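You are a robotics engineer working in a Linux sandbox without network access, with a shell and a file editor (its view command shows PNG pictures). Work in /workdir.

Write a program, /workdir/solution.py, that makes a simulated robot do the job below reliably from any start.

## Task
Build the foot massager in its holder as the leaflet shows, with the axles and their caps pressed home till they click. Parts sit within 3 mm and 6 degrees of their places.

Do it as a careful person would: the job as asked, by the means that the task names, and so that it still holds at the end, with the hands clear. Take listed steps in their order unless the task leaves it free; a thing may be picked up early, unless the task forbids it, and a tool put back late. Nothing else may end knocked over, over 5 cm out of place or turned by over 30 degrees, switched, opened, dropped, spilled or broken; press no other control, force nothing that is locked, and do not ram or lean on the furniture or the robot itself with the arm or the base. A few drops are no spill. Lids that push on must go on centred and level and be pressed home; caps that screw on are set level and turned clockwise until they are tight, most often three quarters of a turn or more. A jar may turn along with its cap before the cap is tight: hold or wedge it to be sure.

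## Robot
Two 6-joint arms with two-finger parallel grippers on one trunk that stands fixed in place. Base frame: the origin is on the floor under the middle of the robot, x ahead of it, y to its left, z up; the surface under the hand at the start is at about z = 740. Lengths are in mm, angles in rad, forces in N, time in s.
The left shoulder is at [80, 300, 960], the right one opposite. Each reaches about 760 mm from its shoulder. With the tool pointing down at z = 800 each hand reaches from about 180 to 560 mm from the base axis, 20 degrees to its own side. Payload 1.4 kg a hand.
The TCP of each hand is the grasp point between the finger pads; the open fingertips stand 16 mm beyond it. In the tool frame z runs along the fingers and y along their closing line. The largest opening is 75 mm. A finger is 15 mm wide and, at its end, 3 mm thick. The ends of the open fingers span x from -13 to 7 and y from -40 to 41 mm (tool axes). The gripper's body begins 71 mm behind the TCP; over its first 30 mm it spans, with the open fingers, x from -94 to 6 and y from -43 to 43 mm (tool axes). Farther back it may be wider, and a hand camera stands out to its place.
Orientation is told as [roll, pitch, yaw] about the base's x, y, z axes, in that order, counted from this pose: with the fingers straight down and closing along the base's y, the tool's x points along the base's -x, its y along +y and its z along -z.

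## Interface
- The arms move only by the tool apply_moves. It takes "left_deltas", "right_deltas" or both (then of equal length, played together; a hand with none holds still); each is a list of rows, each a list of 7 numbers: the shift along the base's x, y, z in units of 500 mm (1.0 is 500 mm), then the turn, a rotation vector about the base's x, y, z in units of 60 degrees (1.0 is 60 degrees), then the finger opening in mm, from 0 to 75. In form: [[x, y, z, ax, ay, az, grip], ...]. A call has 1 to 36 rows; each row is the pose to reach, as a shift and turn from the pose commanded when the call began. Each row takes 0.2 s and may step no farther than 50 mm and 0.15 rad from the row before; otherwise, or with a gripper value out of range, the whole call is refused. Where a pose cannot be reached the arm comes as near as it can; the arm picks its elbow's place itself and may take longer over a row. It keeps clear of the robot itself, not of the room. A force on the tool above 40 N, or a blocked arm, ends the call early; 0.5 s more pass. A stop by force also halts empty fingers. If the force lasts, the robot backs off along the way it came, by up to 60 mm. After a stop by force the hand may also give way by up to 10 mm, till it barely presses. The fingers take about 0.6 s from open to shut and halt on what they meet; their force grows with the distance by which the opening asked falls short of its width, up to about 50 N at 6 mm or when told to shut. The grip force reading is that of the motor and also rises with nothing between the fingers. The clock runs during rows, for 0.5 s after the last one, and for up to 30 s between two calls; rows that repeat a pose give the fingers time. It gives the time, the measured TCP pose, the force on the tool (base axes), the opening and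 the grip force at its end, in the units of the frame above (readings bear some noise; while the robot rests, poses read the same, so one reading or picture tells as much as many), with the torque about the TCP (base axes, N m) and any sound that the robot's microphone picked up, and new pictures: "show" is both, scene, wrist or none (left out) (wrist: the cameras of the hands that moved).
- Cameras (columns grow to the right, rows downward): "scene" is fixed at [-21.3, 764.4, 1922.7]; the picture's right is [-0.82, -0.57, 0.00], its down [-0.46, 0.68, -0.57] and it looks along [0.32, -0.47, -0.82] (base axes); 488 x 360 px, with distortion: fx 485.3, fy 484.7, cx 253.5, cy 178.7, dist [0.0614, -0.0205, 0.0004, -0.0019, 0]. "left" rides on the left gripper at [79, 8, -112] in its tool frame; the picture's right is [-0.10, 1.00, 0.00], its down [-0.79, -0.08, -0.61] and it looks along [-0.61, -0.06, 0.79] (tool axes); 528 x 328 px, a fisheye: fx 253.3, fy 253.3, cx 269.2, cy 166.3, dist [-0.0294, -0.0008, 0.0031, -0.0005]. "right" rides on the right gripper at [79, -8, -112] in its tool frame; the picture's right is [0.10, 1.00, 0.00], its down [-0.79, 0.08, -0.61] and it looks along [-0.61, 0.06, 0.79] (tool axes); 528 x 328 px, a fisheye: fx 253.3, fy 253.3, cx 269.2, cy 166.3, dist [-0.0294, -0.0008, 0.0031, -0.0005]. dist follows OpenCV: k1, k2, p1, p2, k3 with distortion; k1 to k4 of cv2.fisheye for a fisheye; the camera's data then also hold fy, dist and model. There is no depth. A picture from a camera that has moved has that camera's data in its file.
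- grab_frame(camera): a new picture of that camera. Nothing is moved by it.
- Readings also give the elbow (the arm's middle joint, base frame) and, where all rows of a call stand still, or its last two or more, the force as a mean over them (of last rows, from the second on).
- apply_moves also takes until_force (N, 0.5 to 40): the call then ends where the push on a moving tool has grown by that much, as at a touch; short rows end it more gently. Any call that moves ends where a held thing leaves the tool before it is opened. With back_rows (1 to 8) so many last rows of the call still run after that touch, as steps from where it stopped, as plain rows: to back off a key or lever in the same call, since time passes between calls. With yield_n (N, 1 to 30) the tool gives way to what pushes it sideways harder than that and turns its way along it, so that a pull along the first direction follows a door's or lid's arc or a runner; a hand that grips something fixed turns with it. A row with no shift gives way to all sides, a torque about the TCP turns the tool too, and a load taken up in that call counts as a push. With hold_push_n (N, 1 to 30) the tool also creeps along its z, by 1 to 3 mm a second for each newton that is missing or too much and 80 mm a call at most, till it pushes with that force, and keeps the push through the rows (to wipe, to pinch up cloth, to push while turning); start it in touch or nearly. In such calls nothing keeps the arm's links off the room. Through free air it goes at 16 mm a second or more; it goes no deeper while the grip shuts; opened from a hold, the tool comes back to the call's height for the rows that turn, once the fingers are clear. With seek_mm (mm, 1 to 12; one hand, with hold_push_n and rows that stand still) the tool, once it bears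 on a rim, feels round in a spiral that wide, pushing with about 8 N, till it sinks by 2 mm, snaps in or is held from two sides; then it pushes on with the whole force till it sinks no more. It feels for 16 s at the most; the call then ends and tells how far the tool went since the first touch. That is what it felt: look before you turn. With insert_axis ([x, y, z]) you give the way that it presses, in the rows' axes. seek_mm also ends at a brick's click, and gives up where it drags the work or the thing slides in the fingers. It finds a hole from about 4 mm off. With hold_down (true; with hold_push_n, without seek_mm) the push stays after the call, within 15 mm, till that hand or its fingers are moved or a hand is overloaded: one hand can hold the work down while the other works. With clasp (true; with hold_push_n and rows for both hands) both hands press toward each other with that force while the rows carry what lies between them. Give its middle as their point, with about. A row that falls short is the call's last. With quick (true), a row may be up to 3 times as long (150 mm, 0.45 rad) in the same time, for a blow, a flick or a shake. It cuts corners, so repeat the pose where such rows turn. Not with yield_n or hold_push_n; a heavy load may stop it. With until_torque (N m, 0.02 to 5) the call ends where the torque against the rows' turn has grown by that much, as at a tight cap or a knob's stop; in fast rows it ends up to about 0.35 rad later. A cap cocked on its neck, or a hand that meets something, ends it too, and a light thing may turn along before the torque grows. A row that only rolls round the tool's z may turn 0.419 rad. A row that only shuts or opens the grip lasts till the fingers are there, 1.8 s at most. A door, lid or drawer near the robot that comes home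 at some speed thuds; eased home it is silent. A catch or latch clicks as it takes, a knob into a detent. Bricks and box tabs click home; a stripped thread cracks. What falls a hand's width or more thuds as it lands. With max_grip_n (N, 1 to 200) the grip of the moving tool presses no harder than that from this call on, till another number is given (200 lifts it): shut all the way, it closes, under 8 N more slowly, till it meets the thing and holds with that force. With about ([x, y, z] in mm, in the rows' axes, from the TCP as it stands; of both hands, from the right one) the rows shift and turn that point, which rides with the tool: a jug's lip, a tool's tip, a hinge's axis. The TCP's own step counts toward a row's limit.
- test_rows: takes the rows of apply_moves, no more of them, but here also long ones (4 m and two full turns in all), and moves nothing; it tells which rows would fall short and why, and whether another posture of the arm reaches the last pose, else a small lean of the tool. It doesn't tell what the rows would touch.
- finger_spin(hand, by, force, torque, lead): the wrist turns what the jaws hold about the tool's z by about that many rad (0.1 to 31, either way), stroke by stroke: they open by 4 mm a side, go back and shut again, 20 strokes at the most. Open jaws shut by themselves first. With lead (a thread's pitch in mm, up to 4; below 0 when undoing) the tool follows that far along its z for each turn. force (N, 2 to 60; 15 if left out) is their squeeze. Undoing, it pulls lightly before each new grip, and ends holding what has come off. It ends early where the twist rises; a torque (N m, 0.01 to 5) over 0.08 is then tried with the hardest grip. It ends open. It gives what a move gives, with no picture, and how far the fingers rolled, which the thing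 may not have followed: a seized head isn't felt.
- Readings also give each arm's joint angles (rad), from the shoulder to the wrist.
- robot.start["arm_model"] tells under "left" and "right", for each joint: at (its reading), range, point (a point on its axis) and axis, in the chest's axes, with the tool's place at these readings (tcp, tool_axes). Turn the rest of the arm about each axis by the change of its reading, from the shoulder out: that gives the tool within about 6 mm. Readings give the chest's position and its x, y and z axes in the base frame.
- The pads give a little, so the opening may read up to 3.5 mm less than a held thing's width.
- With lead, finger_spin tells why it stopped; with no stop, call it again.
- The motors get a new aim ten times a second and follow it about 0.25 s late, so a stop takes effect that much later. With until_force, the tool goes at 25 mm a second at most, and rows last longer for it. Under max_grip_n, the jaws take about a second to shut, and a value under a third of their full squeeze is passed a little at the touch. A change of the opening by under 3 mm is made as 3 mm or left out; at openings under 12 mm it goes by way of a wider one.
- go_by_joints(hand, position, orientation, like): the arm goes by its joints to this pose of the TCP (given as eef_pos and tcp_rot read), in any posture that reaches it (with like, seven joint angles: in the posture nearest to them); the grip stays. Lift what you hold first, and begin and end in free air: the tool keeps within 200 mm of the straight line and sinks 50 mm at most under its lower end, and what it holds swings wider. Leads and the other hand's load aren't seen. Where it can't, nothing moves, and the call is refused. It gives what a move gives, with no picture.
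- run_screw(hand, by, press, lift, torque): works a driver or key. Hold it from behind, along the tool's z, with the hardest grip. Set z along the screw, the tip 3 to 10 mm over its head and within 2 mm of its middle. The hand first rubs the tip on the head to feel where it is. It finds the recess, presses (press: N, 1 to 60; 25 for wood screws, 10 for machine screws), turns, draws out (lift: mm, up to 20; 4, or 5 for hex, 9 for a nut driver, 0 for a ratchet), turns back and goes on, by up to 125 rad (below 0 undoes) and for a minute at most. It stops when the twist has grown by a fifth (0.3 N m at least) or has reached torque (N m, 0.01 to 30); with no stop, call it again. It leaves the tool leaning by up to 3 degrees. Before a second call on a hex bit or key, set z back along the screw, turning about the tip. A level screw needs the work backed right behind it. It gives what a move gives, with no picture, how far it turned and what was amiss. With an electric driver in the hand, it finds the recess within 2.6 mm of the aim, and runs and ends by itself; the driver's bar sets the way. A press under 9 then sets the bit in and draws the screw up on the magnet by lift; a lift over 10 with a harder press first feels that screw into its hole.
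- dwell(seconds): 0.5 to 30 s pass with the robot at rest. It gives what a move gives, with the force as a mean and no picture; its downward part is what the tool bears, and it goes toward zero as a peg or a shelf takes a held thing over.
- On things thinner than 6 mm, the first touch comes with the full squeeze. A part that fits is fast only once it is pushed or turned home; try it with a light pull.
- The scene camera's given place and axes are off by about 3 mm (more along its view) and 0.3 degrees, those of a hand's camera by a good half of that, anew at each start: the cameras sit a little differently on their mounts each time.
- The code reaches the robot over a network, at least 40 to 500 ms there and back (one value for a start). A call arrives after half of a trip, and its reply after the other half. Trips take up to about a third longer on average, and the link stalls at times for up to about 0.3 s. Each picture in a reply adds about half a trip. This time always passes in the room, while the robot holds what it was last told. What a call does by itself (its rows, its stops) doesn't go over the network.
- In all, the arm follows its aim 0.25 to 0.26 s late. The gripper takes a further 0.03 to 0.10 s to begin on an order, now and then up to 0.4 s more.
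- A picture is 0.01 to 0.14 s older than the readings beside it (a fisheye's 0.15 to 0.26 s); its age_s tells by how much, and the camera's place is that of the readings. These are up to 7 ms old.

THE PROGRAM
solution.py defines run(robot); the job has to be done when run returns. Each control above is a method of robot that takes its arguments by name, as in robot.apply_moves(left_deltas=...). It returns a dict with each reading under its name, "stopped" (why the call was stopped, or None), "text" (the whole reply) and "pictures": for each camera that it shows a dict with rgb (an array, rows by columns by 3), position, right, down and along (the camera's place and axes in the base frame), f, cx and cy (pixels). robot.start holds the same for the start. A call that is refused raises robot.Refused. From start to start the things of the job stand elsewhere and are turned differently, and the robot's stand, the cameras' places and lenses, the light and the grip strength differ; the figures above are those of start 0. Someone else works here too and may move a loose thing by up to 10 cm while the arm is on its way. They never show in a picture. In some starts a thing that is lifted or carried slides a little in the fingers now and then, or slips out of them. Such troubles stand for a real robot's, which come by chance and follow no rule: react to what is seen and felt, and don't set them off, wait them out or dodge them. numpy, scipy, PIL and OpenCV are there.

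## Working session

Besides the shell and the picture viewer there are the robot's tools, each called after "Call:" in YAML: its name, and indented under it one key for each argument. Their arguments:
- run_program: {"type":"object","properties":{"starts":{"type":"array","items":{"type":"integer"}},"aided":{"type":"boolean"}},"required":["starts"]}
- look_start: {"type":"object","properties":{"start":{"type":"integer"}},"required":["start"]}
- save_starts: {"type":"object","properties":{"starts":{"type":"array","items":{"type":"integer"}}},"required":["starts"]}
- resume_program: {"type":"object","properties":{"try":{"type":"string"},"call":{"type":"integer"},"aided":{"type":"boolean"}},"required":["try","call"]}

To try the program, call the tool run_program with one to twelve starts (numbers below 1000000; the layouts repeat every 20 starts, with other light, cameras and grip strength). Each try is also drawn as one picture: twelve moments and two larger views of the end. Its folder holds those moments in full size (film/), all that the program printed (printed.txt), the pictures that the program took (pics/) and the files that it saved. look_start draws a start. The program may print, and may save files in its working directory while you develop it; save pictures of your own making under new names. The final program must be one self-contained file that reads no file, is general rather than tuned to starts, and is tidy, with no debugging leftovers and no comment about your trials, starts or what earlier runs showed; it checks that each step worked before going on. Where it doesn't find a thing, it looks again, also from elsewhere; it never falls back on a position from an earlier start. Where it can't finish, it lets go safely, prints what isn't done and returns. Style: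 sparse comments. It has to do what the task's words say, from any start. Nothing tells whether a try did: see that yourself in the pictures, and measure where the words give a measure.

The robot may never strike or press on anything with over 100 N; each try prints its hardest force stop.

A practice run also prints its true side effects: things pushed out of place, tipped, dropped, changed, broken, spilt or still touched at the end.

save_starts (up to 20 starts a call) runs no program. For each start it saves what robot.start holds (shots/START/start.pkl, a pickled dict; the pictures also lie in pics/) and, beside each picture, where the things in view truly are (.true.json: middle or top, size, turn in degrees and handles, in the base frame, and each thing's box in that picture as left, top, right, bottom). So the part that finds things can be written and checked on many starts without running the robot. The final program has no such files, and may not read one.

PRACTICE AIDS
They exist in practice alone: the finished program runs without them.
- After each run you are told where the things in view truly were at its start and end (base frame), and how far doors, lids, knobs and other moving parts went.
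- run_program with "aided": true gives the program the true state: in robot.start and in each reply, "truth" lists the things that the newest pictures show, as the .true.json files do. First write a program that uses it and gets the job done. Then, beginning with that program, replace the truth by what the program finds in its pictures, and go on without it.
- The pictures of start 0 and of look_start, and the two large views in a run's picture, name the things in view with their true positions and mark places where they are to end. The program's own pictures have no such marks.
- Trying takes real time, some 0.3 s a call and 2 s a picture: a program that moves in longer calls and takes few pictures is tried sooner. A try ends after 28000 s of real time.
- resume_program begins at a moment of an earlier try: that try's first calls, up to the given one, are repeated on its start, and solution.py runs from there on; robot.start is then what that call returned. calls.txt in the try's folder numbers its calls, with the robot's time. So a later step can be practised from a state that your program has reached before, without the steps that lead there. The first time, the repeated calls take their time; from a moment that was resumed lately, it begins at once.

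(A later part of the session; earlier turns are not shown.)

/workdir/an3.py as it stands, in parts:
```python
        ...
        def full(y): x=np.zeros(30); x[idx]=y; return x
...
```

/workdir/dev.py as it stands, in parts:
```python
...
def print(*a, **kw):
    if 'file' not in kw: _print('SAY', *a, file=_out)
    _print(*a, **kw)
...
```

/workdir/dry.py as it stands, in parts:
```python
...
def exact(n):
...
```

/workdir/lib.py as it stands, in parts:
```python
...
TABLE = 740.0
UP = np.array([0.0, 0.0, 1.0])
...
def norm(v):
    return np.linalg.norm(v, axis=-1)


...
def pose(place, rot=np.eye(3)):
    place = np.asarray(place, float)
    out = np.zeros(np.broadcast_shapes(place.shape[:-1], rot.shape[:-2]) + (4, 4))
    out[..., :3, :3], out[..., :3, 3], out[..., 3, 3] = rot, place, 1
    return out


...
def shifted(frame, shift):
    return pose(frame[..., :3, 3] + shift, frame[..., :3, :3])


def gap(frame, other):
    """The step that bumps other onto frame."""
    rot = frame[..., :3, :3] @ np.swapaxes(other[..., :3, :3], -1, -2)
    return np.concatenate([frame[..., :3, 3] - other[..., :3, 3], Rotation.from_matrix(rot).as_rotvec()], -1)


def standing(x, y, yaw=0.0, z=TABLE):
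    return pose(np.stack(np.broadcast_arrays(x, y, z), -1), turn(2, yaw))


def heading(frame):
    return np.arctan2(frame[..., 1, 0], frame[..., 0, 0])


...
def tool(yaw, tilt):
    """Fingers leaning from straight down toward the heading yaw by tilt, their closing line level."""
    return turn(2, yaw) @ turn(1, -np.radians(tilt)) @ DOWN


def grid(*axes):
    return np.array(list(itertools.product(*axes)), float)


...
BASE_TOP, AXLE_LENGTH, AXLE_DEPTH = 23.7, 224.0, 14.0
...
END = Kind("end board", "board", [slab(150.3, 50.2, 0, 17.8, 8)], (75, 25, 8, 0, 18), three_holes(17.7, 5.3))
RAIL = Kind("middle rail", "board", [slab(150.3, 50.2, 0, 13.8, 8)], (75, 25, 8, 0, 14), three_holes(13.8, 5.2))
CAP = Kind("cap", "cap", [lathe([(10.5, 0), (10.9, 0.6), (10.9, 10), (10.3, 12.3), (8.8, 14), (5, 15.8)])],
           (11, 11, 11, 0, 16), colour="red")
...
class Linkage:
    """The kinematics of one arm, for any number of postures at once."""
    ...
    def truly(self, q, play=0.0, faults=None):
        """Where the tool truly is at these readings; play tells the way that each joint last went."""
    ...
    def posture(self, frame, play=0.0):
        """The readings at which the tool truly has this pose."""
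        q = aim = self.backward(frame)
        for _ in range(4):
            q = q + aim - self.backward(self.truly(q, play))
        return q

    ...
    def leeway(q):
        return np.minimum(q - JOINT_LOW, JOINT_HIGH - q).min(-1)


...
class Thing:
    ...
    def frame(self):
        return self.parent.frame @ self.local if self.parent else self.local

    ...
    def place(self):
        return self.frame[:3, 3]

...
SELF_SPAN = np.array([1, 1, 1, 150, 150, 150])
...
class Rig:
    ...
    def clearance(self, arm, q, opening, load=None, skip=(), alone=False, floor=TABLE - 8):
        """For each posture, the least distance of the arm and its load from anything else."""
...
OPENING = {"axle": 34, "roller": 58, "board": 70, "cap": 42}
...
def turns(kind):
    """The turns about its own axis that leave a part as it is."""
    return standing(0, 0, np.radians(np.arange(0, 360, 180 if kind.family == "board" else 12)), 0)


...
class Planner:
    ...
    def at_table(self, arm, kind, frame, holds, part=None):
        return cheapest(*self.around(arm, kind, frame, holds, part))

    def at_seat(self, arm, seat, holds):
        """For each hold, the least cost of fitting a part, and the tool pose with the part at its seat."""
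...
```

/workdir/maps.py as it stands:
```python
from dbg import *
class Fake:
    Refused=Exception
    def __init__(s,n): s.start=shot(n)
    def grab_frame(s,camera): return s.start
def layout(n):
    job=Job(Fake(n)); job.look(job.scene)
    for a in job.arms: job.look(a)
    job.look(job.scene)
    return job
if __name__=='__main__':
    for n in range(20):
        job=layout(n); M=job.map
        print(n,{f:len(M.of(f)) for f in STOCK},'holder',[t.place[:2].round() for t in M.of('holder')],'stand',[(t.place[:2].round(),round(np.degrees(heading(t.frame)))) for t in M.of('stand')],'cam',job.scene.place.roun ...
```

View /workdir/v/lay.png

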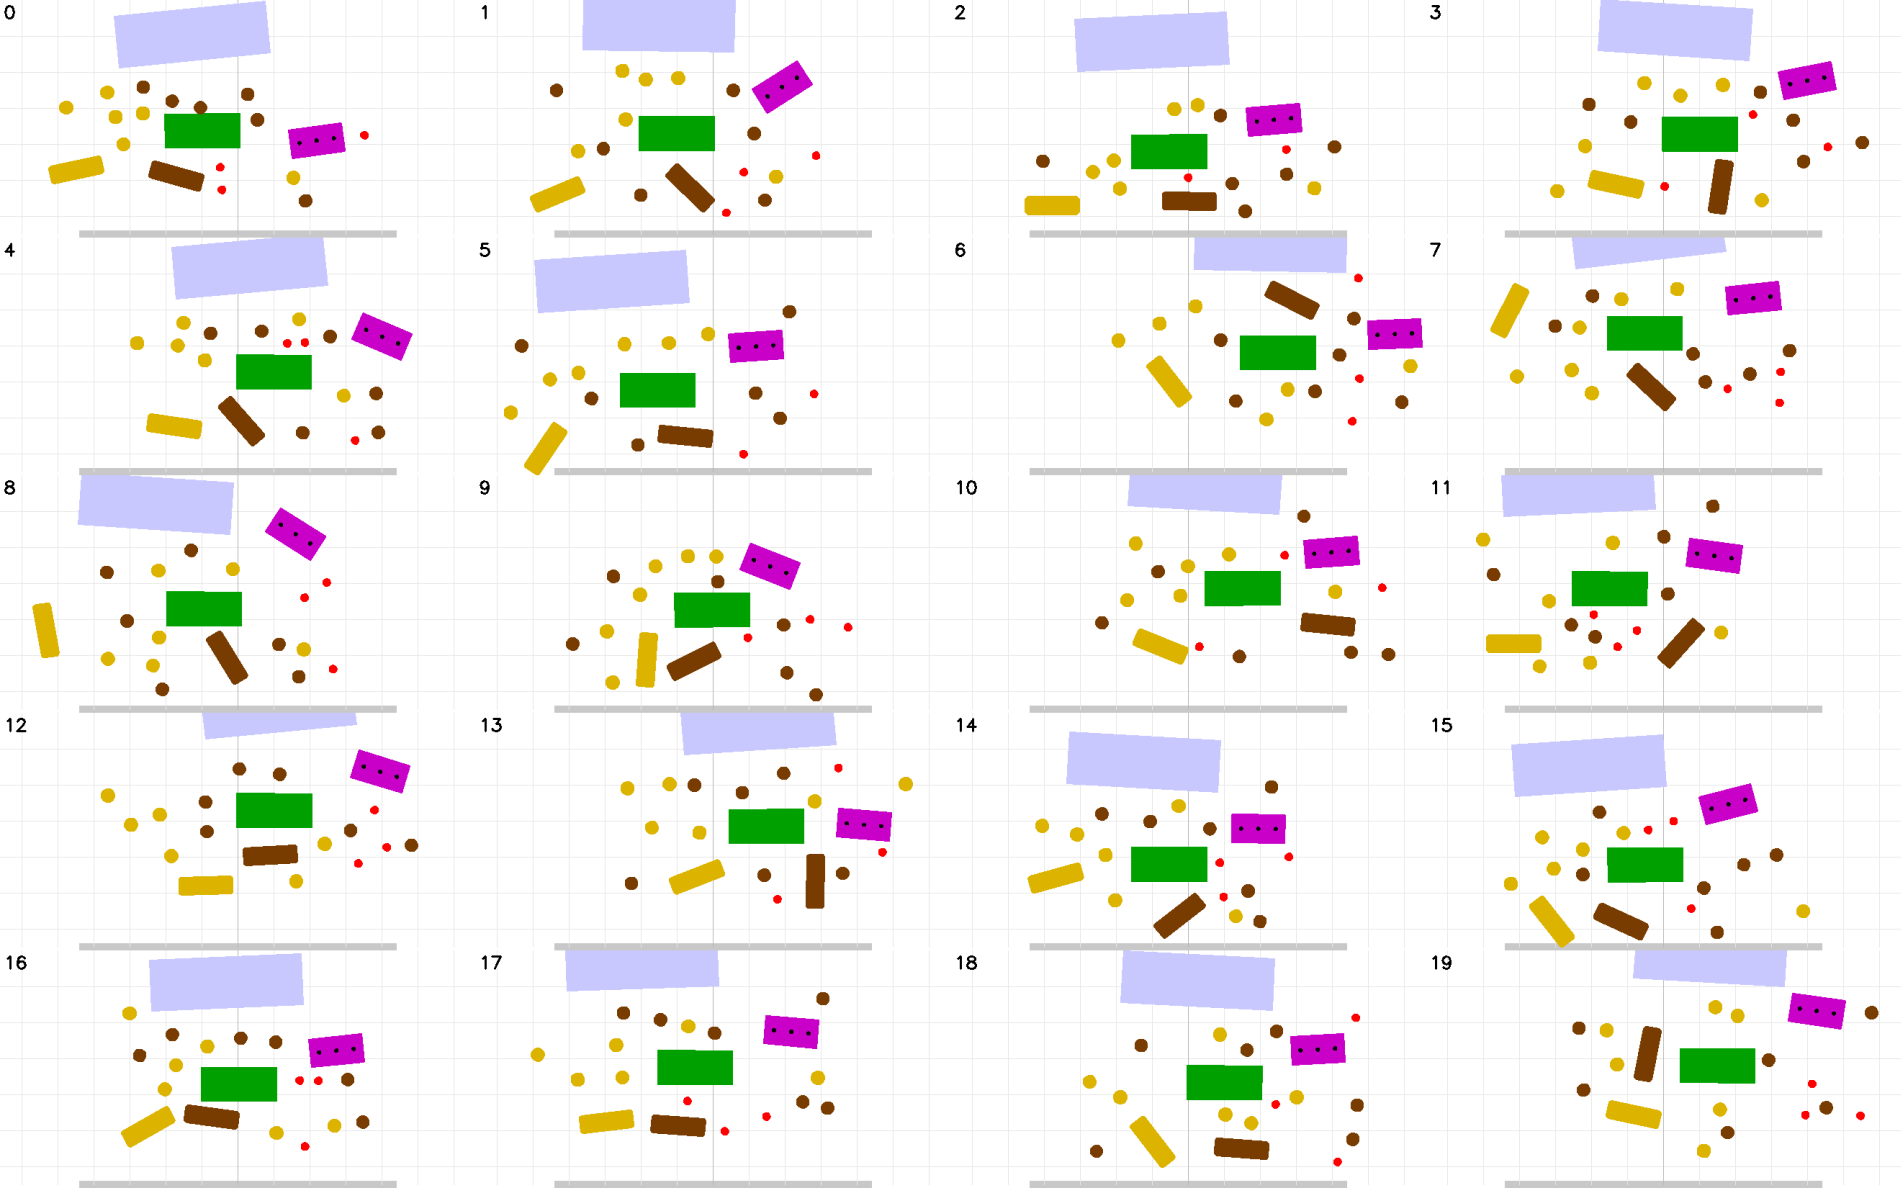

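```bash
cd /workdir && cat > diag.py <<'EOF'
from dry import *
def wide(kind):
    found=[]
    if kind.family=='roller':
        for tilt in range(0,71,5): found.append((tilt,0,pose([0, 0, 27], tool(0, tilt)) @ pose([3, 0, -4])))
    else:
        for tilt, along in grid(range(0, 71, 5), (0,) if kind is CAP else (-62,-45, -23, 0, 23,45,62)):
            height = 2 + 5 * (np.cos(np.radians(tilt)) + np.sin(np.radians(tilt)))
            found.append((tilt,along,pose([along, 0, height], tool(0, tilt)) @ pose([-2, 0, -11])))
    return found
cases=[(0,502,104),(6,627,-288),(6,401,53),(7,386,34),(7,598,427),(8,206,210),(9,191,-286),(9,505,-13),(10,581,-113),(11,715,-137),(12,405,-90),(12,321,89),(15,191,-149),(15,221,310)]
for n,x,y in cases:
    job=exact(n); M=job.map
    part=min(M.things,key=lambda t:norm(t.place[:2]-[x,y]))
    W=wide(part.kind); H=np.array([w[2] for w in W])
    print(n,part.kind.name,part.place[:2],round(np.degrees(heading(part.frame))))
    for arm in job.arms:
        frames=part.frame@turns(part.kind)[None]@H[:,None]
        flat=frames.reshape(-1,4,4); q=arm.posture(flat)
        ok=(arm.leeway(q)>0.06)&(norm(gap(arm.truly(q),flat)*SELF_SPAN)<1)
        cost,fr=job.plan.at_table(arm,part.kind,part.frame,H,part)
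        good=np.isfinite(cost)
        s='   %s reach %d (best leeway %.2f) free %d'%(arm.side,ok.reshape(len(H),-1).any(1).sum(),arm.leeway(q).max(),good.sum())
        if ok.any(): s+=' bestroom %.0f'%job.clearance(arm,q[ok],OPENING[part.kind.family],alone=True,skip=[part]).max()
        if good.any(): s+=' tilts %s along %s'%(sorted({int(W[k][0]) for k in np.flatnonzero(good)}),sorted({int(W[k][1]) for k in np.flatnonzero(good)}))
        if part.kind.family=='board':
            seat=job.steps[3 if part.kind is RAIL else 6][0]
            e=np.isfinite(job.plan.at_seat(arm,seat,H)[0]); s+=' seat-ok tilts %s'%sorted({int(W[k][0]) for k in np.flatnonzero(e)})
        print(s)
EOF
python3 diag.py
```

```text
0 knobbed roller [502. 104.] -90
   left reach 15 (best leeway 1.32) free 7 bestroom 4 tilts [0, 5, 10, 15, 20, 25, 30] along [0]
   right reach 9 (best leeway 1.10) free 0 bestroom 3
6 middle rail [ 627. -288.] 63
   left reach 0 (best leeway -0.16) free 0 seat-ok tilts [65, 70]
   right reach 64 (best leeway 0.67) free 23 bestroom 11 tilts [0, 25, 30, 35, 40, 45, 50, 55] along [-62, -45, -23, 0, 23, 45, 62] seat-ok tilts []
6 end board [401.  53.] -142
   left reach 102 (best leeway 0.89) free 84 bestroom 11 tilts [0, 5, 10, 15, 20, 25, 30, 35, 40, 45, 50, 55] along [-62, -45, -23, 0, 23, 45, 62] seat-ok tilts [65, 70]
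   right reach 94 (best leeway 1.29) free 74 bestroom 11 tilts [0, 5, 10, 15, 20, 25, 30, 35, 40, 45, 50, 55] along [-62, -45, -23, 0, 23, 45, 62] seat-ok tilts []
7 middle rail [386.  34.] -133
   left reach 85 (best leeway 0.77) free 79 bestroom 11 tilts [0, 5, 10, 15, 20, 25, 30, 35, 40, 45, 50, 55] along [-62, -45, -23, 0, 23, 45, 62] seat-ok tilts [60, 65, 70]
   right reach 98 (best leeway 1.29) free 78 bestroom 11 tilts [0, 5, 10, 15, 20, 25, 30, 35, 40, 45, 50, 55] along [-62, -45, -23, 0, 23, 45, 62] seat-ok tilts [60, 65, 70]
7 end board [598. 427.] 153
   left reach 77 (best leeway 1.07) free 56 bestroom 11 tilts [5, 10, 15, 20, 25, 30, 35, 40, 45, 50, 55] along [-62, -45, -23, 0, 23, 45, 62] seat-ok tilts [60, 65, 70]
   right reach 0 (best leeway -0.16) free 0 seat-ok tilts [60, 65, 70]
8 knobbed roller [206. 210.] 21
   left reach 15 (best leeway 0.46) free 2 bestroom 17 tilts [0, 5] along [0]
   right reach 15 (best leeway 1.26) free 0 bestroom 4
9 knobbed roller [ 191. -286.] -57
   left reach 9 (best leeway 1.09) free 0 bestroom -2
   right reach 11 (best leeway 0.31) free 0 bestroom -7
9 knobbed roller [505. -13.] 155
   left reach 13 (best leeway 1.23) free 9 bestroom 19 tilts [15, 20, 25, 30, 35, 40, 45, 50, 55] along [0]
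   right reach 15 (best leeway 1.26) free 9 bestroom 20 tilts [15, 20, 25, 30, 35, 40, 45, 50, 55] along [0]
10 ribbed roller [ 581. -113.] 43
   left reach 6 (best leeway 0.89) free 2 bestroom 14 tilts [45, 50] along [0]
   right reach 12 (best leeway 1.21) free 8 bestroom 21 tilts [20, 25, 30, 35, 40, 45, 50, 55] along [0]
11 knobbed roller [ 715. -137.] -83
   left reach 0 (best leeway -0.16) free 0
   right reach 6 (best leeway 0.85) free 0 bestroom -6
12 middle rail [405. -90.] -87
   left reach 90 (best leeway 1.17) free 69 bestroom 11 tilts [0, 5, 10, 15, 20, 25, 30, 35, 40, 45, 50, 55] along [-62, -45, -23, 0, 23, 45, 62] seat-ok tilts [60, 65, 70]
   right reach 105 (best leeway 1.09) free 72 bestroom 11 tilts [0, 5, 10, 15, 20, 25, 30, 35, 40, 45, 50, 55] along [-62, -45, -23, 0, 23, 45, 62] seat-ok tilts [55, 60, 65, 70]
12 end board [321.  89.] 91
   left reach 105 (best leeway 1.14) free 84 bestroom 11 tilts [0, 5, 10, 15, 20, 25, 30, 35, 40, 45, 50, 55] along [-62, -45, -23, 0, 23, 45, 62] seat-ok tilts [60, 65, 70]
   right reach 102 (best leeway 1.24) free 76 bestroom 11 tilts [0, 5, 10, 15, 20, 25, 30, 35, 40, 45, 50, 55] along [-62, -45, -23, 0, 23, 45, 62] seat-ok tilts [55, 60, 65, 70]
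15 knobbed roller [ 191. -149.] -124
   left reach 15 (best leeway 1.29) free 2 bestroom 14 tilts [0, 5] along [0]
   right reach 15 (best leeway 0.58) free 2 bestroom 14 tilts [0, 5] along [0]
15 end board [221. 310.] -142
   left reach 39 (best leeway 0.64) free 5 bestroom 10 tilts [0, 5] along [0, 23, 45, 62] seat-ok tilts [15, 20, 25, 30, 35, 40, 45, 50, 55, 60, 65, 70]
   right reach 47 (best leeway 0.92) free 0 bestroom -19 seat-ok tilts [20, 25, 30, 35, 40, 45, 50, 55, 60, 65, 70]
```

```bash
cd /workdir && cat > diag2.py <<'EOF'
from dry import *
for n in range(20):
    h=exact(n).work.frame; print(n,h[:2,3].round(),round(np.degrees(heading(h))),end='; ')
print()
arms=[Linkage(-1),Linkage(1)]
def best(x,y,H,rise):
    out=-1
    for arm in arms:
        fr=standing(x,y,np.pi/2,TABLE+BASE_TOP+210)@turns(END)[None]@H[:,None]
        lee=np.full(fr.shape[:2],9.)
        for r in (rise,-30):
            f=shifted(fr,r*UP); q=arm.posture(f.reshape(-1,4,4))
            l=np.where(norm(gap(arm.truly(q),f.reshape(-1,4,4))*SELF_SPAN)<1,arm.leeway(q),-1).reshape(lee.shape); lee=np.minimum(lee,l)
        out=max(out,lee.max())
    return out
ys=np.arange(-300,201,50)
for rise in (30,14):
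  for tilt in (45,55,65,75,90):
    if rise==14 and tilt!=55: continue
    height = 2 + 5 * (np.cos(np.radians(tilt)) + np.sin(np.radians(tilt)))
    H=np.array([pose([a, 0, height], tool(0, tilt)) @ pose([-2, 0, -11]) for a in (-62,-23,23)])
    print('tilt',tilt,'rise',rise,'   y=',ys)
    for x in (460,490,520,550): print('   ',x,' '.join('%5.2f'%best(x,y,H,rise) for y in ys))
EOF
python3 diag2.py
```

```text
0 [438.  98.] 90; 1 [430. 101.] 90; 2 [379.  53.] 90; 3 [ 428. -101.] 90; 4 [ 427. -100.] 90; 5 [377. 154.] 90; 6 [ 481. -249.] 90; 7 [535.  52.] 90; 8 [429.  94.] 90; 9 [426.   3.] 90; 10 [ 487. -151.] 90; 11 [485. 150.] 90; 12 [ 529. -101.] 90; 13 [ 486. -148.] 90; 14 [380.  53.] 90; 15 [378.  51.] 90; 16 [429.  -3.] 90; 17 [476.  50.] 90; 18 [ 434. -101.] 90; 19 [ 481. -150.] 90; 
tilt 45 rise 30    y= [-300 -250 -200 -150 -100  -50    0   50  100  150  200]
    460 -0.25 -0.09  0.06  0.20  0.37  0.38  0.38  0.38  0.37  0.20  0.06
    490 -0.43 -0.20 -0.05  0.08  0.17  0.21  0.21  0.21  0.17  0.08 -0.05
    520 -1.00 -1.00 -1.00 -1.00 -1.00 -1.00 -1.00 -1.00 -1.00 -1.00 -1.00
    550 -1.00 -1.00 -1.00 -1.00 -1.00 -1.00 -1.00 -1.00 -1.00 -1.00 -1.00
tilt 55 rise 30    y= [-300 -250 -200 -150 -100  -50    0   50  100  150  200]
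    460 -0.36 -0.14  0.22  0.54  0.69  0.68  0.67  0.68  0.69  0.54  0.22
    490 -0.55 -0.25 -0.02  0.19  0.44  0.50  0.49  0.50  0.44  0.19 -0.02
    520 -1.00 -1.00 -0.22  0.03  0.19  0.24  0.23  0.24  0.19  0.03 -0.22
    550 -1.00 -1.00 -1.00 -1.00 -1.00 -1.00 -1.00 -1.00 -1.00 -1.00 -1.00
tilt 65 rise 30    y= [-300 -250 -200 -150 -100  -50    0   50  100  150  200]
    460 -0.53  0.39  0.68  0.70  0.70  0.63  0.56  0.63  0.70  0.70  0.68
    490 -1.00 -0.36  0.42  0.63  0.61  0.61  0.54  0.61  0.61  0.63  0.42
    520 -1.00 -1.00 -0.20  0.33  0.51  0.53  0.53  0.53  0.51  0.33 -0.20
    550 -1.00 -1.00 -1.00 -1.00  0.12  0.19  0.19  0.19  0.12 -1.00 -1.00
tilt 75 rise 30    y= [-300 -250 -200 -150 -100  -50    0   50  100  150  200]
    460  0.46  0.69  0.68  0.67  0.59  0.51  0.43  0.51  0.59  0.67  0.68
    490  0.05  0.54  0.60  0.62  0.57  0.49  0.41  0.49  0.57  0.62  0.60
    520 -1.00  0.19  0.54  0.54  0.54  0.46  0.39  0.46  0.54  0.54  0.54
    550 -1.00 -1.00  0.14  0.44  0.45  0.44  0.37  0.44  0.45  0.44  0.14
tilt 90 rise 30    y= [-300 -250 -200 -150 -100  -50    0   50  100  150  200]
    460  0.70  0.68  0.68  0.60  0.52  0.42  0.31  0.42  0.52  0.60  0.68
    490  0.62  0.65  0.64  0.57  0.48  0.39  0.29  0.39  0.48  0.57  0.64
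    520  0.34  0.56  0.54  0.54  0.46  0.37  0.27  0.37  0.46  0.54  0.54
    550 -1.00  0.41  0.48  0.51  0.43  0.35  0.25  0.35  0.43  0.51  0.48
tilt 55 rise 14    y= [-300 -250 -200 -150 -100  -50    0   50  100  150  200]
    460 -0.28 -0.07  0.35  0.62  0.73  0.72  0.71  0.72  0.73  0.62  0.35
    490 -0.41 -0.16  0.06  0.33  0.54  0.57  0.58  0.57  0.54  0.33  0.06
    520 -1.00 -0.44 -0.09  0.12  0.29  0.37  0.36  0.37  0.29  0.12 -0.09
    550 -1.00 -1.00 -1.00 -1.00 -1.00 -1.00 -1.00 -1.00 -1.00 -1.00 -1.00
```

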